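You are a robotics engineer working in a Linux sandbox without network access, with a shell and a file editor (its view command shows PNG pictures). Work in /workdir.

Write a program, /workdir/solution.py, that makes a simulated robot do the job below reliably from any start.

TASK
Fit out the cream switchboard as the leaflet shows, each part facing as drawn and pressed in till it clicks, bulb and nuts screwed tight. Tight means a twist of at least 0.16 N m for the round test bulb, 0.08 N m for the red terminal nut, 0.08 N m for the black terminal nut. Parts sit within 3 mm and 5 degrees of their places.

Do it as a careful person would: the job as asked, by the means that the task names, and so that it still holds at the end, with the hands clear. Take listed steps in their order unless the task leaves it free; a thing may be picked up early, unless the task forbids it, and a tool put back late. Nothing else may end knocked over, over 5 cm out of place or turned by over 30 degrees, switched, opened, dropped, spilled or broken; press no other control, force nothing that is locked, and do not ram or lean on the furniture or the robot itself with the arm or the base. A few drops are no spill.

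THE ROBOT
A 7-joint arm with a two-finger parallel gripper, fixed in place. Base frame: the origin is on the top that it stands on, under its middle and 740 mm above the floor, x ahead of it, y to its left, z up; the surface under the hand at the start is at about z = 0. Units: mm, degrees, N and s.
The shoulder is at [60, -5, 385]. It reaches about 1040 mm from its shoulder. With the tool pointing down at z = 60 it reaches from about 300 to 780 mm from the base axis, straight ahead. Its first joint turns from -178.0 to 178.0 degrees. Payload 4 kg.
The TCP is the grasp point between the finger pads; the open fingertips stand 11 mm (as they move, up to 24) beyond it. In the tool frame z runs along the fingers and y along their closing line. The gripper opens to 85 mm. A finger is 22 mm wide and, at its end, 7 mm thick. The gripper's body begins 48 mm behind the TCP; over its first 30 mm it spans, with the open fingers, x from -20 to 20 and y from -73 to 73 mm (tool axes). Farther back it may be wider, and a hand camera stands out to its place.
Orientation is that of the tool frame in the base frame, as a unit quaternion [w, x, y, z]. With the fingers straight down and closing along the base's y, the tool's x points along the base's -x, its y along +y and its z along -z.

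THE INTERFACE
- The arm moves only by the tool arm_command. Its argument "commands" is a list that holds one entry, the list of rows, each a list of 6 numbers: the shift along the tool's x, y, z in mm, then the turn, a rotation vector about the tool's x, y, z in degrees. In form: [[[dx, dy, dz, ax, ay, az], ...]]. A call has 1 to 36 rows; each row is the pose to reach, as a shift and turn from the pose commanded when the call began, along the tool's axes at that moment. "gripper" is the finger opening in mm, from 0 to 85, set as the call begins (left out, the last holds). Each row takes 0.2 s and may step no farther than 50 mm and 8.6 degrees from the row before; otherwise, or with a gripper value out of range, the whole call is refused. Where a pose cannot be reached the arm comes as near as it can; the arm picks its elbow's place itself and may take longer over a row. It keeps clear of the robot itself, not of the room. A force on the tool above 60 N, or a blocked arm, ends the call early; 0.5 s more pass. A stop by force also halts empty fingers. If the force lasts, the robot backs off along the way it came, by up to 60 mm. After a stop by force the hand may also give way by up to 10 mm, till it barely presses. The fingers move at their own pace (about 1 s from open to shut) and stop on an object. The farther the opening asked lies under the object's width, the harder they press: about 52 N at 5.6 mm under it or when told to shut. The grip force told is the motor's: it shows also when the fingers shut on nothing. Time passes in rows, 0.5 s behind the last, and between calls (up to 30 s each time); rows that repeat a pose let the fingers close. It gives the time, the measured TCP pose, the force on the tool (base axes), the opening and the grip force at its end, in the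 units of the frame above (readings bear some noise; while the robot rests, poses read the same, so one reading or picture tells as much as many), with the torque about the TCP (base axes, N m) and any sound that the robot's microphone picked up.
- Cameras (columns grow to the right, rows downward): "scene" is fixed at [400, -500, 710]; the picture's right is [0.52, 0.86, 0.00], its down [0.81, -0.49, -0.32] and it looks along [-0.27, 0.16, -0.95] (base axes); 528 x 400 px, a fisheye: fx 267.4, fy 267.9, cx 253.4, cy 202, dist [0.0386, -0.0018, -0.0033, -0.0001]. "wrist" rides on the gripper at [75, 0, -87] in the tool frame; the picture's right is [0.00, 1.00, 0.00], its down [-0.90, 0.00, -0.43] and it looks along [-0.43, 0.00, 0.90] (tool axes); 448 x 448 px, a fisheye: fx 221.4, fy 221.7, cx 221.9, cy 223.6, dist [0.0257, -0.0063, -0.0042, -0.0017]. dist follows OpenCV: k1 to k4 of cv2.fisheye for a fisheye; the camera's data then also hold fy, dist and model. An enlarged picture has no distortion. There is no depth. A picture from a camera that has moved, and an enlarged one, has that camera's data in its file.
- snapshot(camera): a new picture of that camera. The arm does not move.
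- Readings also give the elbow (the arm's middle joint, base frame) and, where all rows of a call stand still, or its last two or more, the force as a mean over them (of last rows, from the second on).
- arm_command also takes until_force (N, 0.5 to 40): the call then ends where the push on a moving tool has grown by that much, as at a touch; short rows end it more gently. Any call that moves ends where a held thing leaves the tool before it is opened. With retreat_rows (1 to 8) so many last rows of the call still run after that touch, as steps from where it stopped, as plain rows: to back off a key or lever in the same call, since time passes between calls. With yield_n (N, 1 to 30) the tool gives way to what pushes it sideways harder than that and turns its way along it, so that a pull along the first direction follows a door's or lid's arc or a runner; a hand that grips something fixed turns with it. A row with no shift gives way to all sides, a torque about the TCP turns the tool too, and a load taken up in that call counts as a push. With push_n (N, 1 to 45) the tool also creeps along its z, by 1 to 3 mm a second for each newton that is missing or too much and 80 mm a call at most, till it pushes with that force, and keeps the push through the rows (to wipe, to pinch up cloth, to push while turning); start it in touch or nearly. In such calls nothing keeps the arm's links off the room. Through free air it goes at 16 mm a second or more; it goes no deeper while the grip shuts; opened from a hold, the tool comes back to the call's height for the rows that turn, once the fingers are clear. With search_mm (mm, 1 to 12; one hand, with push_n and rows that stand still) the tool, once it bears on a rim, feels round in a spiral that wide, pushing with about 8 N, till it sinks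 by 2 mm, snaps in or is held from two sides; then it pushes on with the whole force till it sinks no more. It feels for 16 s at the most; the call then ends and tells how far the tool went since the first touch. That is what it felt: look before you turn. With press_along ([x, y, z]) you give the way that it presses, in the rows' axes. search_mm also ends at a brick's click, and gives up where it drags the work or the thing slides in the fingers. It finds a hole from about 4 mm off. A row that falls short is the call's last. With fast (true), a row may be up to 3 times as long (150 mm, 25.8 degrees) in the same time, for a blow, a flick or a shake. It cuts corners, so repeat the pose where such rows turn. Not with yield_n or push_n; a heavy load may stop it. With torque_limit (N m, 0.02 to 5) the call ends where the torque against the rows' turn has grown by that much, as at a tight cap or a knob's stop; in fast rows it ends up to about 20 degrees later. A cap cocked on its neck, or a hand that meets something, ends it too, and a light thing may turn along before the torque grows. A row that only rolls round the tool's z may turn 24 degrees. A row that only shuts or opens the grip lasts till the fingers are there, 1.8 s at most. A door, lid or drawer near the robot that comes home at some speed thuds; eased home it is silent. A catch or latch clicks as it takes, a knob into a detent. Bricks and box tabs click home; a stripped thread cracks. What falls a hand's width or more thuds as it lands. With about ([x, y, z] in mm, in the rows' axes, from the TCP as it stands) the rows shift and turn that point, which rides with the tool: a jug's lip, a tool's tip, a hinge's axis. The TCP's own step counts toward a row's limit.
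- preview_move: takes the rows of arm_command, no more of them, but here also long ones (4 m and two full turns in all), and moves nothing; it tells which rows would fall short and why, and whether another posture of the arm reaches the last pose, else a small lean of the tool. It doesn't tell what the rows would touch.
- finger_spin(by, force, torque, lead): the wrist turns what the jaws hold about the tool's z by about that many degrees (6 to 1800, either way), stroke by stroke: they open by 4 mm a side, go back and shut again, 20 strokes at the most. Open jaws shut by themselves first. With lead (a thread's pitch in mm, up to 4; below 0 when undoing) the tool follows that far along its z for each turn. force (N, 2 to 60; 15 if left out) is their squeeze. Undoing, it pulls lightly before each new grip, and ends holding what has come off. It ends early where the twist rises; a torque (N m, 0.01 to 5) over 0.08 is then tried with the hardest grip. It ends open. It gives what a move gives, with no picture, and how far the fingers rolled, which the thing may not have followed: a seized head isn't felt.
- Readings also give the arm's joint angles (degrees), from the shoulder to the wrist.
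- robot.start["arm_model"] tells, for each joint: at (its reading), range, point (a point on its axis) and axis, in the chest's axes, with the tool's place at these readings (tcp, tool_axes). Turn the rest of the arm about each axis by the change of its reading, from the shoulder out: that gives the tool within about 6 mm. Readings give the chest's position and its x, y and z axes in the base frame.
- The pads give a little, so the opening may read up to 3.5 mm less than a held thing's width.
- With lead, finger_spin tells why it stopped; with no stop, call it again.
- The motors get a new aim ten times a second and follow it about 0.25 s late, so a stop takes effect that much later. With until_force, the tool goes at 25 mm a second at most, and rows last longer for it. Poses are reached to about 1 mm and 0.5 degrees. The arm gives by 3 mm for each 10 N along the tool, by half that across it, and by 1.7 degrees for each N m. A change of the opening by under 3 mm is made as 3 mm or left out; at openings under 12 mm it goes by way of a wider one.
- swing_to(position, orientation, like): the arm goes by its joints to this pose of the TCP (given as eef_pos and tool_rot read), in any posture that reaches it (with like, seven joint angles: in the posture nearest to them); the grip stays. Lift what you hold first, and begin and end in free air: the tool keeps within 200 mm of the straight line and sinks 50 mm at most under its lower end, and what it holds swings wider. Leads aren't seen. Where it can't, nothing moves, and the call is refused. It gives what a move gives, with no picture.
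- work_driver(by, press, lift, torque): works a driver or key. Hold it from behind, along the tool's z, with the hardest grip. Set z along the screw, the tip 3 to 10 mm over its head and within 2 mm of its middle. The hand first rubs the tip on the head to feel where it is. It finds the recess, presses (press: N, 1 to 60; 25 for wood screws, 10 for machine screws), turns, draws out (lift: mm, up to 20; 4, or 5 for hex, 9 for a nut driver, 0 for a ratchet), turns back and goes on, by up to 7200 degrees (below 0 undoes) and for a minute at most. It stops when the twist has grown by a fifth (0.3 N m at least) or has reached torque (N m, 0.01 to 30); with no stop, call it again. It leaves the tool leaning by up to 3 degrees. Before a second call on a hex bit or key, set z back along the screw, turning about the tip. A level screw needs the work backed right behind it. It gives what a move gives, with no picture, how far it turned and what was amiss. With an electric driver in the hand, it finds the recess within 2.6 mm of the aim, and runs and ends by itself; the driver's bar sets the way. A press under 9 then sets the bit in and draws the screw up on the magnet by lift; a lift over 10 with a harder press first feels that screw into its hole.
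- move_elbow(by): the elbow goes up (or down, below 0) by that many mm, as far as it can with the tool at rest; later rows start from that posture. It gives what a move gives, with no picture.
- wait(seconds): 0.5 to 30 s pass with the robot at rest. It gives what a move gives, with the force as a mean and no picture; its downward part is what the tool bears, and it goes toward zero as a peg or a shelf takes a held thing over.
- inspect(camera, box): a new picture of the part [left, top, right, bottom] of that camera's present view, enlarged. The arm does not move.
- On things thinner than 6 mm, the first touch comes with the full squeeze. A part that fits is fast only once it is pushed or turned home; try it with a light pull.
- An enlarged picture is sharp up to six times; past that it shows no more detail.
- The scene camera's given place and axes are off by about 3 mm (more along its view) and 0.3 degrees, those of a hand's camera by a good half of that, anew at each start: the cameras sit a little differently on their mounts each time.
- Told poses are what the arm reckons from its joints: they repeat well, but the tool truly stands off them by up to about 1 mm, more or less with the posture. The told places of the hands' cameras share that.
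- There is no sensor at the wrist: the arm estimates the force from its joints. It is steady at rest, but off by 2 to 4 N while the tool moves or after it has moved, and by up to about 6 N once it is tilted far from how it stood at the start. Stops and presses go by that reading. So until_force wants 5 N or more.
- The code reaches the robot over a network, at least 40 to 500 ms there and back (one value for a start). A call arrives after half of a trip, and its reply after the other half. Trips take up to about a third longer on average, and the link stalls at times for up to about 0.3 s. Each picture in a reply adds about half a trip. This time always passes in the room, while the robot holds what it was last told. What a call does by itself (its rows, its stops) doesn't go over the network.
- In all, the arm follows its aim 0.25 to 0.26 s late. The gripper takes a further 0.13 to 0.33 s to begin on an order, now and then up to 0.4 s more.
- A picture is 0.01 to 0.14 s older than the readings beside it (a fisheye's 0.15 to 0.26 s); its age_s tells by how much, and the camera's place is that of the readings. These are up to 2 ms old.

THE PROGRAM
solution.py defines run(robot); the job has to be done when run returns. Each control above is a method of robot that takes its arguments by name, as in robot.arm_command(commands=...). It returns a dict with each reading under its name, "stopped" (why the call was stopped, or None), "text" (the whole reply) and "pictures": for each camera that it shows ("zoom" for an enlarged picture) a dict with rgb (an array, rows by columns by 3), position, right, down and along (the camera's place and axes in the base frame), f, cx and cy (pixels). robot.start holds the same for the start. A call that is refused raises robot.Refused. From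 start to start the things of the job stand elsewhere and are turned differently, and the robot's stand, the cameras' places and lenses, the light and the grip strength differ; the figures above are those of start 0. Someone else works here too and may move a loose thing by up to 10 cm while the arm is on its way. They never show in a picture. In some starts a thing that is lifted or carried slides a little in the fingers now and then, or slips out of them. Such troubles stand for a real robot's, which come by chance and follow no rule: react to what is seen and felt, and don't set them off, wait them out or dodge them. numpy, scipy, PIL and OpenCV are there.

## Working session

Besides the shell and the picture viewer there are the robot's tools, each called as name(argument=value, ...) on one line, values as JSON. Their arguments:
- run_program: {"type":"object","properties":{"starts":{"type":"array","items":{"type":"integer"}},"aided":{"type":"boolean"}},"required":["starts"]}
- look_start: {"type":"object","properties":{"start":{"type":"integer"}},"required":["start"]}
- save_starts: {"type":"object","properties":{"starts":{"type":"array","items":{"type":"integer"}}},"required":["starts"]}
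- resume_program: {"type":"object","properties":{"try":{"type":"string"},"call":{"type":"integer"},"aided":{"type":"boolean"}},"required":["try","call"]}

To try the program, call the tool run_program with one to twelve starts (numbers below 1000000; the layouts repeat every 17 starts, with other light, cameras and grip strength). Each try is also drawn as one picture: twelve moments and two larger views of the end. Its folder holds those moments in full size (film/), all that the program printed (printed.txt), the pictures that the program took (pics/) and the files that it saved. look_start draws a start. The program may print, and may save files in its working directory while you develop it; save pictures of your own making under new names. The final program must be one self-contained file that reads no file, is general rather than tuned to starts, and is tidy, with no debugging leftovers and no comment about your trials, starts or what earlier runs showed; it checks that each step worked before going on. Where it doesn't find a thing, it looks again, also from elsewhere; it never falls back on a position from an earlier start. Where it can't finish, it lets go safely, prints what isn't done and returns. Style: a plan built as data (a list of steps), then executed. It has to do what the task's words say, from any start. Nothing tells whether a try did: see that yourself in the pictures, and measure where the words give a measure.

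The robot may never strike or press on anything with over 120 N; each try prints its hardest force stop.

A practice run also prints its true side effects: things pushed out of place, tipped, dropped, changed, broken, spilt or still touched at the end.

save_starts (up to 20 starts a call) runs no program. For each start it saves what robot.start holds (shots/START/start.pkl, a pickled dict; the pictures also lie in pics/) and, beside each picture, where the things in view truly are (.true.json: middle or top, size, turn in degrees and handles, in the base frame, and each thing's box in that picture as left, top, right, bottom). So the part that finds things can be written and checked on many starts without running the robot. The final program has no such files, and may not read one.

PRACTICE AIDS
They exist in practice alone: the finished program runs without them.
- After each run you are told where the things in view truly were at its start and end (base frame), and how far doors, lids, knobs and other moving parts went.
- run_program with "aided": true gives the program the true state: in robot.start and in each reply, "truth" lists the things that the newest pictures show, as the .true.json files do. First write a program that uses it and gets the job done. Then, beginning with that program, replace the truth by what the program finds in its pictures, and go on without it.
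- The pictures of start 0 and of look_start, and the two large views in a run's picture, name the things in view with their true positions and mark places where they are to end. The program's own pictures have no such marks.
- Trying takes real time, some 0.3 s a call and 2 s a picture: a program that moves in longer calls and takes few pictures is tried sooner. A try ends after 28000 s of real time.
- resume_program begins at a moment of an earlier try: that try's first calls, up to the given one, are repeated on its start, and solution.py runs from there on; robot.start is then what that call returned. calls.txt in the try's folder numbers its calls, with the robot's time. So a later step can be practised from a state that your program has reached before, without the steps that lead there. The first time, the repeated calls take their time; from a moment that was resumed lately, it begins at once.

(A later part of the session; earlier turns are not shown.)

```bash
cd /workdir && wc -l src/*.py && cat src/d_plan.py
```

```text
  163 src/a_geom.py
  255 src/b_models.py
  355 src/c_vision.py
  386 src/d_plan.py
  118 src/e_arm.py
  251 src/f_bench.py
  381 src/g_job.py
 1909 total


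# ---------------------------------------------------------------------------------------------------------------------
# Kinematics and planning
# ---------------------------------------------------------------------------------------------------------------------

SHOULDER = np.array([60.0, 0.0, 385.0])
UPPER_ARM, FOREARM, WRIST_TO_TCP = 420.8, 314.4, 309.5
JOINT_LOW = np.array([-175, -126, -175, 2, -175, -117, -175.0])
JOINT_HIGH = np.array([112, 126, 175, 145, 175, 117, 175.0])  # The first joint keeps the arm this side of the post.
UPRIGHT_ARM = np.array([0, 0, 0, 100, 0, 80, 0.0])
SWIVELS = np.array([0, -15, 15, -30, 30.0])
STEEPEST_TILT = 68.0
HOVER = 60.0
LOW_LEVELS = (0, 135, 175, 230)
ALL_LEVELS = LOW_LEVELS + (330, 480)
OVERHANG = Thing(ROBOT[:1], np.eye(4))


def about(axis, radians):
    """Turns about the y (1) or z (2) axis, for an array of angles."""
    i, j = (axis + 1) % 3, (axis + 2) % 3
    turns = np.zeros(np.shape(radians) + (3, 3))
    turns[..., axis, axis] = 1
    turns[..., i, i] = turns[..., j, j] = np.cos(radians)
    turns[..., j, i], turns[..., i, j] = np.sin(radians), -np.sin(radians)
    return turns


def forward(joints):
    """Elbow, wrist and tool pose for a set of joint angles, or for a stack of them."""
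    q = np.radians(np.moveaxis(joints, -1, 0))
    upper = about(2, q[0]) @ about(1, q[1])
    fore = upper @ about(2, -q[2]) @ about(1, q[3])
    hand = fore @ about(2, -q[4]) @ about(1, q[5]) @ about(2, np.pi - q[6])
    elbow = SHOULDER + UPPER_ARM * upper[..., 2]
    wrist = elbow + FOREARM * fore[..., 2]
    tool = np.zeros(hand.shape[:-2] + (4, 4)) + np.eye(4)
    tool[..., :3, :3], tool[..., :3, 3] = hand, wrist + WRIST_TO_TCP * hand[..., 2]
    return elbow, wrist, tool


def postures(tools):
    """Joint angles for each tool pose: one set for each swivel of the elbow and each side of the wrist."""
    reach = (tools[:, :3, 3] - WRIST_TO_TCP * tools[:, :3, 2] - SHOULDER)[:, None]
    distance = np.linalg.norm(reach, axis=-1, keepdims=True)
    along = (distance ** 2 + UPPER_ARM ** 2 - FOREARM ** 2) / (2 * distance)
    side = unit(np.cross(Z, reach))
    swivel = np.radians(SWIVELS)[:, None]
    outward = np.cos(swivel) * np.cross(unit(reach), side) + np.sin(swivel) * side
    elbow = along * unit(reach) + np.sqrt(np.maximum(UPPER_ARM ** 2 - along ** 2, 0)) * outward
    q1, q2 = np.arctan2(elbow[..., 1], elbow[..., 0]), np.arccos(np.clip(elbow[..., 2] / UPPER_ARM, -1, 1))
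    back = np.sum(elbow[..., :2] * reach[..., :2], -1) < 0
    q1, q2 = q1 - np.pi * np.sign(q1) * back, np.where(back, -q2, q2)
    upper = about(2, q1) @ about(1, q2)
    fore = np.einsum("...ji,...j->...i", upper, reach - elbow)
    q3 = -np.arctan2(fore[..., 1], fore[..., 0])
    bend = (distance[..., 0] ** 2 - UPPER_ARM ** 2 - FOREARM ** 2) / (2 * UPPER_ARM * FOREARM)
    q4 = np.arccos(np.clip(bend, -1, 1)) + 0 * q1
    hand = np.swapaxes(upper @ about(2, -q3) @ about(1, q4), -1, -2) @ tools[:, None, :3, :3]
    q5, q6 = -np.arctan2(hand[..., 1, 2], hand[..., 0, 2]), np.arccos(np.clip(hand[..., 2, 2], -1, 1))
    q7 = -np.arctan2(-hand[..., 2, 1], hand[..., 2, 0])
    sides = [np.stack([q1, q2, q3, q4, q5 + flip, q6 * np.cos(flip), q7 + flip], -1) for flip in (0, np.pi)]
    return (np.degrees(np.concatenate(sides, 1)) + 180) % 360 - 180


def strain(joints):
    """A cost for each posture of `postures`; it grows near limits and singular postures and is infinite beyond."""
    margin = np.minimum(joints - JOINT_LOW, JOINT_HIGH - joints)
    wanted = np.array([20, 15, 20, 6, 30, 12, 30])
    cost = 3 * np.sum(np.maximum(1 - margin / wanted, 0) ** 2, -1) + np.abs(np.tile(SWIVELS, 2)) / 25
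    cost += 0.5 * np.maximum(1 - np.abs(joints[..., 5]) / 15, 0) + 2 * np.maximum(1 - joints[..., 3] / 45, 0)
    return np.where(np.all(margin > wanted / 4, -1) & (joints[..., 3] > 15), cost, np.inf)


def ease(tools, rise=HOVER):
    """For each tool pose and side of the wrist: the cost of working there and up to `rise` above, and the posture above."""
    levels = np.array([postures(shift(z=z) @ tools) for z in (0, rise / 2, rise)])
    jump = np.abs(np.diff(levels, axis=0)).max((0, -1))
    cost = (strain(levels).max(0) + np.where(jump < 45, jump / 45, np.inf)).reshape(len(tools), 2, len(SWIVELS))
    best = cost.argmin(2) + (0, len(SWIVELS))
    return cost.min(2), levels[-1, np.arange(len(tools))[:, None], best]


def skin(solid, pitch):
    """Points on the surface of a solid, about `pitch` apart."""
    points = [solid.points]
    for corners in solid.points[ConvexHull(solid.points).simplices]:
        steps = int(np.linalg.norm(corners - np.roll(corners, 1, 0), axis=1).max() / pitch) + 1
        weights = [(i, j, steps - i - j) for i in range(steps + 1) for j in range(steps + 1 - i)]
        points.append(np.array(weights) @ corners / steps)
    points = np.concatenate(points)
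    return points[np.unique(np.floor(points / pitch * 1.3), axis=0, return_index=True)[1]]


def balls(points, radius):
    return np.column_stack([points, np.full(len(points), radius)])


BODY_BALLS = np.concatenate([balls(skin(solid, 14), 4) for solid in PALM + CAMERA_MOUNT])


@functools.lru_cache(None)
def hand_balls(gap):
    """The hand as small balls (x, y, z, radius); the radius holds the doubt about its shape."""
    return np.concatenate([BODY_BALLS] + [balls(skin(solid, 4), 0) if k % 5 < 2 else balls(skin(solid, 9), 2)
                                          for k, solid in enumerate(finger_solids(gap))])


def load_balls(gap, held):
    """The hand with what it holds, if anything."""
    return np.concatenate([hand_balls(round(gap))] + ([balls(held.corners, 3)] if held else []))


def placed_balls(pose, cloud):
    return np.column_stack([apply(pose, cloud[:, :3]), cloud[:, 3]])


def arm_balls(joints):
    elbow, wrist, _ = forward(joints)
    return balls(np.concatenate([np.linspace(SHOULDER, elbow, 10)[5:], np.linspace(elbow, wrist, 8)]), 52)


def clearance(cloud, things, enough=30.0):
    """The least distance between the balls and the things, counted up to `enough` and not far below zero."""
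    least = enough
    points, radii = np.ascontiguousarray(cloud[:, :3].T), cloud[:, 3]
    lowest, highest = (points - radii).min(1), (points + radii).max(1)
    for thing in things:
        low, high = thing.bounds()
        if least < -20 or max(*(low - highest), *(lowest - high)) > least:
            continue
        near = cloud[np.maximum(low[:, None] - points, points - high[:, None]).max(0) < radii + least]
        if len(near):
            local = apply(inverse(thing.pose), near[:, :3]).T
            for solid in thing.bulk():
                outside = (solid.planes[:, :3] @ local + solid.planes[:, 3:]).max(0)
                least = min(least, (outside - near[:, 3]).min() - thing.doubt)
    return least


def distances(points, things):
    """For each point, about how far it is from the nearest of the things."""
    return np.min([(apply(inverse(thing.pose), points) @ solid.planes[:, :3].T + solid.planes[:, 3]).max(1) - thing.doubt
                   for thing in things for solid in thing.bulk()], 0)


@dataclass
class Hold:
    """A way to hold a part: the tool's pose in the part's frame, and the part's width between the pads."""
    tool: np.ndarray
    width: float
    cost: float
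    slack: float = 9.0

    @property
    def opening(self):
        return min(round(self.width + self.slack), 85)

    @property
    def release(self):
        return self.opening - 2


UPRIGHT_HOLDS = [(0, 0, 9)]
SQUARE_HOLDS = [(lean, 0, 9) for lean in range(0, 360, 6)]
TIGHT_HOLDS = [(lean, 0, 5) for lean in range(0, 360, 6)]
SKEW_HOLDS = [(lean, skew, 7) for lean in range(0, 360, 12) for skew in (-26, -18, -10, 10, 18, 26)]


def holds(kind, sources, goals, floors, styles):
    """The firm holds in which the hand stays over both floors with the part at a source and at a goal.

    Each style is a lean about the closing line, a skew of that line against the faces, and the slack of the open fingers.
    """
    ends = [(np.unique(poses[:, 2].round(3), axis=0), floor) for poses, floor in zip((sources, goals), floors)]
    found = []
    for grip, (lean, skew, slack) in itertools.product(kind.grips, styles):
        patch = apply(inverse(turn(Y, 180 + lean)), np.insert(grip.patch, 1, 0, axis=1))[:, [0, 2]]
        middle = patch.mean(0)
        axes = grip.axes @ turn(Y, 180 + lean) @ moved(np.eye(4), np.array([0, 0, 0, skew, 0, 0]), middle[1] * Z)
        if any((rows[:, :3] @ axes[:3, 2]).min() > -np.cos(np.radians(STEEPEST_TILT)) for rows, _ in ends):
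            continue
        short = grip.width / 2 * abs(np.sin(np.radians(skew)))
        aside = 0 if styles is UPRIGHT_HOLDS else 9
        tips = lattice((middle[0] - aside, patch[:, 1].min()), (middle[0] + aside, patch[:, 1].max() + 9), 1.0)
        inside = np.minimum(11 - np.abs(patch[:, 0] - tips[:, :1]), tips[:, 1:] - short - patch[:, 1])
        cover = np.clip(inside - 0.5, 0, 1.5) / 1.5
        area = np.maximum(cover.sum(1), 1e-6)
        off_centre = np.linalg.norm(cover @ patch / area[:, None] - middle, axis=1)
        cost = 1.2 * np.sqrt(min(len(patch), 170) / area) + off_centre / 6 + np.abs(tips[:, 0] - middle[0]) / 12
        cost += np.maximum(3 - inside.max(1), 0)
        for rows, floor in ends:
            steepest = rows[(rows[:, :3] @ axes[:3, 2]).argmin()] @ axes
            room = (tips @ steepest[[0, 2]] + steepest[3] - floor
                    - 11 * abs(steepest[0]) - (grip.width / 2 + 12) * abs(steepest[1]))
            cost += np.where(room > 1.2, 0.4 * np.maximum(3 - room, 0), np.inf)
        offsets = tips - tips[cost.argmin()]
        choices = [offsets[:, 1] < np.inf, offsets[:, 1] < -2.5]
        if styles is TIGHT_HOLDS:
            choices += [offsets[:, 1] < -6, offsets[:, 0] < -4, offsets[:, 0] > 4]
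        for k in {np.where(choice, cost, np.inf).argmin() for choice in choices if (cost[choice] < 6).any()}:
            tool = axes @ shift(tips[k, 0], 0, tips[k, 1] - finger_tip(grip.width))
            found += [Hold(tool @ turn(Z, spin), grip.width + abs(skew) / 10, cost[k] + abs(skew) / 10 + grip.cost, slack)
                      for spin in (0, 180)]
    return found


@dataclass
class Stand:
    """A pose of the tool at work, the pose of the part there, and the arm's posture when it hovers a `way` off."""
    tool: np.ndarray
    part: np.ndarray
    joints: np.ndarray
    cost: float
    way: tuple = (0, 0, HOVER)

    def off(self, share):
        """The shift by this share of the way."""
        return shift(*np.multiply(share, self.way))

    def slanted(self):
        """The same stand, reached along the fingers."""
        way = -self.tool[:3, 2] * HOVER / max(-self.tool[2, 2], 0.6)
        options = postures((shift(*way) @ self.tool)[None])[0]
        cost = strain(options) + np.abs(options - self.joints).max(1) / 20
        return Stand(self.tool, self.part, options[cost.argmin()], self.cost + cost.min(), tuple(way))


def crowding(stand, opening, things, kind):
    """A cost for how near the hand and the arm come to things, and a part of this kind to the overhang, on the stand's way."""
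    cloud = hand_balls(opening)
    room = min(clearance(placed_balls(stand.tool, cloud), things, 10), clearance(arm_balls(stand.joints), things, 10))
    for share in (0.5, 0.25, 0.75, 1):
        if room > 0.7:
            room = clearance(placed_balls(stand.off(share) @ stand.tool, cloud), things, room)
        if room > 0.7 and kind:
            room = clearance(balls(apply(stand.off(share) @ stand.part, kind.corners), 3), [OVERHANG], room)
    return 6 / room - 0.6 if room > 0.7 else np.inf


def stands(options, poses, shunned=()):
    """For each hold, the ways to stand at one of the part's poses, not yet checked for room.

    Tool poses near the shunned ones cost more.
    """
    tools = poses[None] @ np.array([hold.tool for hold in options])[:, None]
    tilt = np.degrees(np.arccos(np.clip(-tools[..., 2, 2], -1, 1)))
    level = tilt < STEEPEST_TILT + 0.5
    cost, joints = np.full(tilt.shape + (2,), np.inf), np.zeros(tilt.shape + (2, 7))
    cost[level], joints[level] = ease(tools[level])
    cost += (tilt[..., None] / 60) ** 2
    for tool in shunned:
        cost += 2.0 * np.all(np.abs(tools - tool) < (0.3, 0.3, 0.3, 15), (-1, -2))[..., None]
    return [[Stand(tools[h, k], poses[k], joints[h, k, side], cost[h, k, side]) for k, side in np.argwhere(np.isfinite(cost[h]))]
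            for h in range(len(options))]


def roomiest(candidates, near, opening, things, limit=14.0, kind=None):
    """The best of the stands once their room and their way from a posture count, if it costs less than the limit."""
    best = None
    ways = [np.abs(stand.joints - near).max() / 150 for stand in candidates]
    for cost, stand in sorted(((stand.cost + way, stand) for stand, way in zip(candidates, ways)), key=lambda pair: pair[0]):
        if cost >= limit:
            break
        cost += crowding(stand, opening, things, kind)
        if cost < limit:
            best, limit = replace(stand, cost=cost), cost
    return best


def best_stand(options, poses, near, opening, things, shunned=(), limit=14.0):
    """The best stand in any of the holds, with the part at any of the poses."""
    choices = [replace(stand, cost=stand.cost + hold.cost)
               for hold, found in zip(options, stands(options, poses, shunned)) for stand in found]
    return roomiest(choices, near, opening, things, limit)


def promising(kind, lying, standing, things):
    """Those of a part's lying poses from which it is easiest to bring it to one of the standing poses."""
    options = holds(kind, lying[0] @ kind.spins, standing, (0, 0), SQUARE_HOLDS)
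    puts = [best_stand([hold], standing, UPRIGHT_ARM, hold.release, things) for hold in options]
    options = sorted((replace(hold, cost=put.cost) for hold, put in zip(options, puts) if put), key=attrgetter("cost"))[:8]
    costs = [12.0]
    for pose in lying if options else []:
        stand = best_stand(options, pose @ kind.spins, UPRIGHT_ARM, options[0].opening, things, limit=min(costs) + 1)
        costs.append(stand.cost if stand else np.inf)
    return lying[np.flatnonzero(np.array(costs[1:]) < min(costs) + 1)]


@dataclass
class Carry:
    hold: Hold
    pick: Stand
    put: Stand


def plan_carry(kind, pose, goals, floors, things, styles, shunned, limit=15.0):
    """The best way to take a part from its pose to one of the goals in one hold."""
    sources = pose @ kind.spins
    options = holds(kind, sources, goals, floors, styles)
    if not options:
        return None
    trials = [(hold, picks, puts, min(pick.cost for pick in picks), min(put.cost for put in puts))
              for hold, picks, puts in zip(options, stands(options, sources, shunned), stands(options, goals, shunned))
              if picks and puts]
    best, dead_ends = None, 0
    for hold, picks, puts, least_pick, least_put in sorted(trials, key=lambda trial: trial[0].cost + sum(trial[3:])):
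        if hold.cost + least_pick + least_put >= limit - 0.5 or dead_ends > 12:
            break
        near = min(puts, key=lambda put: put.cost).joints if len(goals) <= ROUND else UPRIGHT_ARM
        if np.linalg.norm(pose[:2, 3] - OVERHANG.middle[:2]) < 280:
            picks += [pick.slanted() for pick in picks]
        pick = roomiest(picks, near, hold.opening, things, limit - hold.cost - least_put, kind)
        put = pick and roomiest(puts, pick.joints, hold.release, things, limit - hold.cost - pick.cost)
        if put:
            cloud = load_balls(hold.width, Thing(kind.solids, inverse(hold.tool), kind=kind))
            if next(routes(pick.joints, put.joints, cloud, things, LOW_LEVELS), None):
                best, limit = Carry(hold, pick, put), hold.cost + pick.cost + put.cost
            else:
                dead_ends += 1
    return best


def bend_to(joints, places):
    """The postures changed, mostly in shoulder and elbow, so that the TCP comes as near to the places as it can."""
    freedom = np.array([1, 1, 0.05, 1, 0.05, 0.05, 0])
    for _ in range(8):
        tips = forward(joints[:, None] + np.eye(8, 7, -1))[2][..., :3, 3]
        slopes = tips[:, 1:] - tips[:, :1]
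        pull = np.linalg.solve(slopes.transpose(0, 2, 1) * freedom @ slopes + 0.2 * np.eye(3), (places - tips[:, 0])[..., None])
        joints = np.clip(joints + np.clip(freedom * (slopes @ pull)[..., 0], -20, 20), JOINT_LOW + 2, JOINT_HIGH - 2)
    return joints


def arc(start, end, level, draw, stretch):
    """Postures from one to another on which the TCP rounds the shoulder, not lower than the level.

    Midway the arc is drawn by a share toward an easy radius and away from the post, and the wrist is stretched by a share.
    """
    x, y, z = (forward(np.array([start, end]))[2][:, :3, 3] - SHOULDER * (1, 1, 0)).T
    count = np.abs((end - start) / (22, 22, 30, 25, 40, 35, 120)).max() + 2 * max(draw, stretch)
    shares = np.linspace(0, 1, int(np.ceil(max(count, 0.1))) + 1)
    bump = np.sqrt(np.sin(np.pi * shares).clip(0))
    radius, bearing, height = (np.interp(shares, (0, 1), ends) for ends in (np.hypot(x, y), np.arctan2(y, x), z))
    radius += draw * bump * (340 - radius)
    bearing -= draw * bump * np.maximum(bearing - np.radians(40), 0)
    joints = start + shares[:, None] * (end - start)
    joints[:, 5] *= 1 - stretch * bump
    places = np.column_stack([radius * np.cos(bearing), radius * np.sin(bearing), np.maximum(height, level)])
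    joints = bend_to(joints, places + SHOULDER * (1, 1, 0))
    return [start, *joints[int(z[0] > level - 10):len(joints) - int(z[1] > level - 10)], end]


def detour(start, end, level, share, swerve):
    """Postures by way of a place in the open, at which the wrist has done a share of its change."""
    via = start + share * (end - start)
    via[0] = min((start[0] + end[0]) / 2, 45) + swerve
    via = bend_to(via[None], SHOULDER * (1, 1, 0) + apply(turn(Z, via[0]), [[400, 0, level]]))[0]
    return arc(start, via, 0, 0, 0) + arc(via, end, 0, 0, 0)[1:]


def routes(start, end, cloud, things, levels):
    """Chains of postures to swing through, lowest first; near its two ends a chain may be as close to things as it is there."""
    def room(joints, margin):
        tool = forward(joints)[2]
        return tool[:3, 3], clearance(np.concatenate([placed_balls(tool, cloud), arm_balls(joints)]), things, margin)

    def fits(joints, margin):
        place, there = room(joints, margin)
        return there >= min(margin, *(at_end - 1 + np.linalg.norm(place - spot) / 8 for spot, at_end in ends))

    def between(a, b):
        return np.linspace(a, b, int(np.abs(a - b).max() / 2.5) + 3)[1:-1]

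    ends = [room(joints, 30) for joints in (start, end)]
    lowest = min(spot[2] for spot, _ in ends)
    shapes = itertools.product([level for level in levels if not 0 < level < lowest + 10], (0, 0.5, 1), (0, 0.6, 1))
    shapes = sorted(shapes, key=lambda shape: shape[0] / 100 + 0.6 * shape[1] + 0.8 * shape[2])
    shapes = [(arc, *shape) for shape in shapes] + list(itertools.product([detour], levels[2:], (0.5, 0, 1), (0, -35)))
    for margin, (way, *shape) in itertools.product((18, 8), shapes):
        chain = way(start, end, *shape)
        if all(fits(joints, margin) for joints in chain[1:-1]):
            path = np.concatenate([between(a, b) for a, b in zip(chain, chain[1:])])
            if all(fits(joints, margin) for offset in (2, 0, 3, 1) for joints in path[offset::4]):
                yield chain[1:]
```

```bash
cd /workdir && cat src/g_job.py
```

```text
# ---------------------------------------------------------------------------------------------------------------------
# The job
# ---------------------------------------------------------------------------------------------------------------------

SQUEEZE = 8.0
MOST_MOVES = 16
MOST_MENDINGS = 3


def upright(part):
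    return angle(part.pose[:3, 2], Z) < 20


class Fitter:
    """Carries out the steps of the plan."""

    def __init__(self, robot):
        self.arm = Arm(robot)
        self.bench = Bench(self.arm)
        self.hold, self.way_back = None, shift(z=HOVER)
        self.fast = set()
        self.aim, self.shunned = None, []

    def seat(self, step):
        return self.bench.board.pose @ shift(step.x, step.y, BOARD_TOP + step.z)

    def fit(self, step):
        """Brings a part of the step's kind home, by as many moves as it takes; tells whether it is."""
        impasses = mendings = 0
        self.shunned = []
        for _ in range(MOST_MOVES):
            self.aim = None
            try:
                if step not in self.bench.fitted:
                    self.move(step)
                elif self.is_home(step):
                    return True
                elif mendings == MOST_MENDINGS:
                    break
                else:
                    mendings += 1
                    (self.screw_anew if step.kind.pitch else self.press_with_fingertips)(step)
            except Exception as trouble:
                print(f"{step.kind.name}: {trouble}")
                impasses += isinstance(trouble, Impasse)
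                self.shunned += [self.aim] if self.aim is not None else []
                self.recover(getattr(trouble, "spots", []))
                if impasses > 1:
                    break
        return False

    def move(self, step):
        """One move of a loose part: into the seat if it can be held for that, else to where it can, else of a neighbour."""
        kind, seat = step.kind, self.seat(step)
        parts = self.find(kind)
        for styles, part in itertools.product([UPRIGHT_HOLDS] if kind.pitch else [SQUARE_HOLDS, TIGHT_HOLDS], filter(upright, parts)):
            carry = self.plan(part, seat @ kind.spins, seat[2, 3], styles)
            if carry:
                if self.pick(part, carry):
                    self.insert(step, carry.put)
                return
        if kind is BULB:
            self.bench.find_rack()
        neighbours = [other for other in self.bench.loose if 0 < np.linalg.norm(other.middle - parts[0].middle) < 100]
        for styles, part in [*itertools.product([SQUARE_HOLDS, TIGHT_HOLDS, SKEW_HOLDS], parts),
                             *itertools.product([SQUARE_HOLDS], neighbours)]:
            for goals, floor, support in self.halfway_places(part):
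                carry = self.plan(part, goals, floor, styles)
                if carry:
                    if self.pick(part, carry):
                        self.set_down(carry.put, support)
                    return
        doubtful = [thing for thing in self.bench.clutter if np.linalg.norm(thing.middle - parts[0].middle) < 60]
        if not doubtful:
            raise Impasse("the hand has no room to take it", parts[0].middle)
        self.bench.clutter = [thing for thing in self.bench.clutter if thing not in doubtful]

    def plan(self, part, goals, floor, styles):
        floors = self.bench.floor_under(part), floor
        return plan_carry(part.kind, part.pose, goals, floors, self.bench.obstacles(part), styles, self.shunned)

    def find(self, kind):
        """The loose parts of a kind, surest first; looks for one if none is known."""
        bench = self.bench
        wanted = sum(step.kind is kind for step in STEPS if step not in bench.fitted)

        def parts():
            return sorted((part for part in bench.loose if part.kind is kind), key=lambda part: -part.merit)[:wanted]

        if not parts():
            bench.survey(bench.board.middle, on_board=True)
        for offset in ((0, 0), (150, 130), (-150, -130)):
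            bench.survey_all(offset, until=parts)
        if not parts():
            raise Impasse("it is nowhere to be seen")
        return parts()

    def halfway_places(self, part):
        """Where to take a part that cannot go into its seat as it lies, best first: goals, their floor, their support."""
        bench, kind = self.bench, part.kind
        if kind is BULB:
            yield bench.rack.pose @ BULB_POCKET @ kind.spins, RACK_TOP, bench.rack

        def poses(rest, spots):
            return np.array([shift(*spot) @ turn(Z, yaw) @ rest for spot in spots for yaw in range(0, 360, 30)])

        near = bench.free_spots(part.middle, 4, 70)
        if not near:
            return
        wide = bench.free_spots(part.middle, 6, 170)
        rests = sorted(kind.rests[2:], key=lambda rest: -rest[2, :3] @ part.pose[2, :3])[:3]
        standing, things = poses(kind.rests[0], wide), bench.obstacles(part)
        for goals in itertools.chain([] if kind is BULB else [poses(kind.rests[0], near), standing],
                                     (promising(kind, poses(rest, wide), standing, things) for rest in rests),
                                     (poses(rest, wide[1:]) for rest in rests)):
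            if len(goals):
                yield goals, 0.0, None

    def pick(self, part, carry):
        """Takes the part up; gives False if a close look shows that the move has to be planned anew."""
        arm, bench, hold = self.arm, self.bench, carry.hold
        self.aim = carry.pick.tool
        arm.grip(hold.opening)
        bench.travel(carry.pick.joints)
        arm.reach(carry.pick.off(1) @ carry.pick.tool)
        arm.rest()
        match = confirm(part, *bench.sight(around(part), part), (4, 4, 0.3, 1, 1, 8))
        if not match.good:
            raise self.lost(part, "it is not where it was seen")
        part.pose, part.doubt = match.thing.pose, 1.0
        source = min(part.pose @ part.kind.spins, key=lambda pose: np.linalg.norm(rotvec(inverse(pose) @ carry.pick.part)))
        change = np.linalg.norm(apply(source, part.kind.corners) - apply(carry.pick.part, part.kind.corners), axis=1).max()
        tool = source @ hold.tool
        if change > 8 or clearance(placed_balls(tool, hand_balls(hold.opening)), bench.obstacles(part)[1:], 5) < 0:
            return False
        arm.reach(carry.pick.off(0.75) @ tool, 1.0)
        self.way_back = carry.pick.off(1)
        if arm.feel(tool) > 2.5:
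            raise self.lost(part, "the hand met something on its way down")
        arm.grip(hold.width - SQUEEZE)
        if abs(arm.gap - hold.width) > 3.5:
            arm.grip(max(hold.opening, arm.gap + 6))
            raise self.lost(part, "the fingers did not shut on it as they should")
        bench.lift_off(part)
        gripped = inverse(arm.pose) @ tool
        bench.held, self.hold = replace(part, pose=shift(y=-gripped[1, 3]) @ gripped @ inverse(hold.tool)), hold
        self.rise()
        self.check_grip()
        return True

    def lost(self, part, message):
        self.bench.loose.remove(part)
        return Setback(message, part.middle)

    def rise(self):
        """Draws the hand back by the way that it came."""
        target, self.way_back = self.way_back @ self.arm.pose, shift(z=HOVER)
        if self.arm.glide(target, 12) and self.arm.miss(target) > 15:
            self.arm.feel(target)

    def check_grip(self):
        if abs(self.arm.gap - self.hold.width) > 3.5:
            raise Setback("it has slipped in the fingers")

    def measure_held(self):
        """Looks how the held part sits in the fingers."""
        arm, bench = self.arm, self.bench
        arm.rest()
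        self.check_grip()
        part = bench.in_hand()
        view, others = bench.sight(around(part), bench.held)
        part, support = measure_in_hand(part, arm.pose, view, others[-1:])
        if support < 0.4:
            raise Setback("it does not sit in the fingers as it should")
        bench.held = replace(part, pose=inverse(arm.pose) @ part.pose)

    def bring(self, stand, support, entry):
        """Brings the held part just over its goal on the support; gives the goal and the tool pose that puts it there."""
        arm, bench = self.arm, self.bench

        def target():
            if bench.held.kind.pitch and support is bench.board:
                lead = bench.held.kind.corners[:, 2].min() * Z
                plumb = goal @ self.hold.tool
                return shift(*apply(goal, lead) - apply(plumb @ bench.held.pose, lead)) @ plumb
            return goal @ inverse(bench.held.pose)

        self.aim = stand.tool
        bench.travel(stand.joints)
        arm.reach(shift(z=HOVER) @ stand.tool, 1.0)
        self.measure_held()
        goal = self.sight_goal(stand.part, support) if support else stand.part
        arm.reach(shift(z=HOVER - 10) @ target(), 1.0)
        if arm.feel(shift(z=entry + 6) @ target()) > 3:
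            raise Setback("something is in the way to its place", goal[:3, 3])
        self.measure_held()
        arm.feel(shift(z=entry + 3) @ target())
        return goal, target()

    def sight_goal(self, goal, support):
        """The goal on the board or the rack, set right by a look at what is round it."""
        bench = self.bench
        near = [part for part in bench.fitted.values() if support is bench.board and 1 < np.linalg.norm((part.pose - goal)[:, 3]) < 110]
        whole = Thing(support.solids + [solid.placed(inverse(support.pose) @ part.pose) for part in near for solid in part.solids],
                      support.pose)
        view, others = bench.sight(square(goal, 75), support)
        others = [thing for thing in others if thing not in near]
        doubts = (1.5, 1.5, 0.7, 0.02, 0.02, 0.1) if support is bench.board else (4, 4, 0.4, 0.02, 0.02, 2)
        seen = refine(whole, [(view, others)], doubts, reaches=(1.7 * doubts[0], 1.5, 1, 0.7))
        return seen.pose @ inverse(support.pose) @ goal

    def set_down(self, stand, support):
        """Stands the held part on the table or in the rack."""
        goal, target = self.bring(stand, support, 15 if support else 2)
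        if self.arm.feel(shift(z=-2.5) @ target, 5) > 7:
            raise Setback("something is in the way where it was to stand", goal[:3, 3])
        self.check_grip()
        self.bench.loose.append(self.let_go(goal, 2.0))

    def let_go(self, pose, doubt):
        """Opens the fingers and lifts the hand off; gives the part, as left at that pose."""
        part, self.bench.held = replace(self.bench.held, pose=pose, doubt=doubt), None
        self.arm.grip(max(self.hold.release, self.arm.gap))
        self.rise()
        return part

    def insert(self, step, stand):
        """Puts the held part into its seat and makes it fast."""
        arm, bench, kind = self.arm, self.bench, step.kind
        goal, target = self.bring(stand, bench.board, kind.entry)

        def entered():
            return arm.pose[2, 3] - target[2, 3] < kind.entry - 2.5

        arm.sounds.clear()
        arm.feel(shift(z=-2) @ target)
        if not entered():
            arm.stay(4, push_n=10, search_mm=4, press_along=self.downward())
        if not entered() and arm.feel(shift(z=10) @ arm.pose, 5) < 4:
            raise Setback("it does not enter its seat")
        self.check_grip()
        if kind.pitch:
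            self.screw(step, target, kind.torque)
        else:
            self.press(step, (20, 34))
        bench.fitted[step] = self.let_go(self.seat(step) @ turn(Z, heading(inverse(self.seat(step)) @ stand.part)), 0.0)

    def downward(self):
        return (-self.arm.pose[2, :3]).tolist()

    def clicked(self):
        return any("snap" in sound or "click" in sound for sound in self.arm.sounds)

    def press(self, step, forces):
        """Pushes down ever harder till the part clicks."""
        for force in forces:
            if not self.clicked():
                self.arm.stay(12, push_n=force, press_along=self.downward())
        if self.clicked():
            self.fast.add(step)

    def screw(self, step, home, torque):
        """Turns the part till it stands fast against the torque, or the hand has followed the thread below its home."""
        arm = self.arm
        for _ in range(9):
            stopped = arm.note(arm.call("finger_spin", by=720, lead=step.kind.pitch, torque=torque))
            tight = "rose to the torque" in (stopped or "")
            if tight and arm.reply["fingers rolled"] < 30:
                self.fast.add(step)
            if step in self.fast or (stopped and not tight) or arm.pose[2, 3] < home[2, 3] - 3.5:
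                return

    def is_home(self, step):
        """Whether the part has clicked or is tight, and a look shows it down in its seat."""
        arm, bench, part = self.arm, self.bench, self.bench.fitted[step]
        if np.linalg.norm(arm.pose[:3, 3] - part.middle) > 2 * HOVER:
            bench.look_down(part.middle, 300)
        arm.rest()
        home = replace(part, pose=self.sight_goal(part.pose, bench.board))
        height, support = measure_in_seat(home, *bench.sight(around(part), part))
        if support < 0.4:
            del bench.fitted[step]
            self.fast.discard(step)
            raise Setback("it is not in its seat", part.middle)
        if height > 3:
            self.fast.discard(step)
        part.doubt = 0.0 if step in self.fast else max(height, 0.0)
        return step in self.fast

    def go_over(self, step, options):
        """Brings the hand over the part in its seat in the best of these holds; gives the tool pose at the part."""
        part = self.bench.fitted[step]
        stand = best_stand(options, part.pose @ part.kind.spins, self.arm.joints, round(self.arm.gap),
                           self.bench.obstacles(part), self.shunned)
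        if not stand:
            raise Setback("the hand has no room at its seat")
        self.shunned.append(stand.tool)
        self.bench.travel(stand.joints)
        self.arm.reach(shift(z=HOVER - 15) @ stand.tool, 1.0)
        return stand.tool

    def press_with_fingertips(self, step):
        """Presses a part that has not clicked with the hardest push that a push fit may need."""
        kind, gap = step.kind, step.kind.press_gap
        top = 100 - cast(kind.solids, np.array([0, gap / 2 + 3, 100]), -Z[None])[0][0]
        options = [Hold(shift(z=top) @ turn(Z, spin) @ turn(Y, 180 + lean) @ shift(10 * np.sign(lean), 0, -finger_tip(gap)), gap, abs(lean) / 20)
                   for spin in (0, 180) for lean in range(-42, 43, 6)]
        self.arm.grip(gap)
        tool = self.go_over(step, options)
        self.arm.sounds.clear()
        self.arm.feel(shift(z=-2) @ tool)
        self.press(step, (30, 45, 45))
        if not self.clicked():
            self.arm.glide(shift(z=-2.5) @ self.arm.pose, 0.5)
        self.fast.add(step)
        self.rise()

    def screw_anew(self, step):
        """Takes a new hold of a part on its thread, and asks for less twist in case the pads slipped."""
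        part, kind = self.bench.fitted[step], step.kind
        seat = part.pose[None]
        options = holds(kind, seat, seat, [seat[0, 2, 3]] * 2, UPRIGHT_HOLDS)
        self.arm.grip(options[0].opening)
        tool = self.go_over(step, options)
        if self.arm.feel(shift(z=part.doubt) @ tool) > 2.5:
            raise Setback("the hand met something on its way down")
        self.screw(step, tool, 0.7 * kind.torque)
        self.rise()

    def put_aside(self):
        """Lays what the hand still holds on a free place."""
        arm, bench = self.arm, self.bench
        hold = replace(self.hold, tool=inverse(bench.held.pose))
        for goals, _, _ in self.halfway_places(bench.in_hand()):
            stand = roomiest(stands([hold], goals)[0], arm.joints, hold.release, bench.obstacles())
            if stand:
                bench.travel(stand.joints)
                arm.reach(shift(z=HOVER) @ stand.tool)
                arm.feel(stand.tool, 5)
                return bench.loose.append(self.let_go(stand.part, 4.0))
        raise Setback("there is no place to put it down")

    def recover(self, spots):
        """After a setback: lifts the hand, puts down what it still holds, and looks where things have got to."""
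        arm, bench = self.arm, self.bench
        for spot in spots:
            bench.bare -= table_cells(spot, 40)
        for _ in range(3):
            try:
                self.rise()
                if bench.held and arm.gap < self.hold.width - SQUEEZE + 1.5:
                    spots.append(bench.in_hand().middle)
                    bench.held = None
                if bench.held:
                    self.put_aside()
                break
            except Setback as setback:
                print(f"Putting a part down: {setback}")
        if bench.held:
            arm.feel(shift(z=-arm.pose[2, 3]) @ arm.pose, 5)
            spots.append(self.let_go(bench.in_hand().pose, 0).middle)
        for spot in spots:
            bench.survey(spot, on_board=True)


def run(robot):
    fitter, done = Fitter(robot), []
    try:
        fitter.bench.explore()
        for stage in PLAN:
            for step in stage + stage:
                beneath = [other for other in STEPS if (other.x, other.y) == (step.x, step.y) and other.z < step.z]
                if step not in done and all(other in done for other in beneath) and fitter.fit(step):
                    done.append(step)
        fitter.rise()
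    except Setback as setback:
        print(f"Stopped: {setback}")
    undone = [step.kind.name for step in STEPS if step not in done]
    print("Not done: " + ", ".join(undone) if undone else "The switchboard is fitted out.")
```

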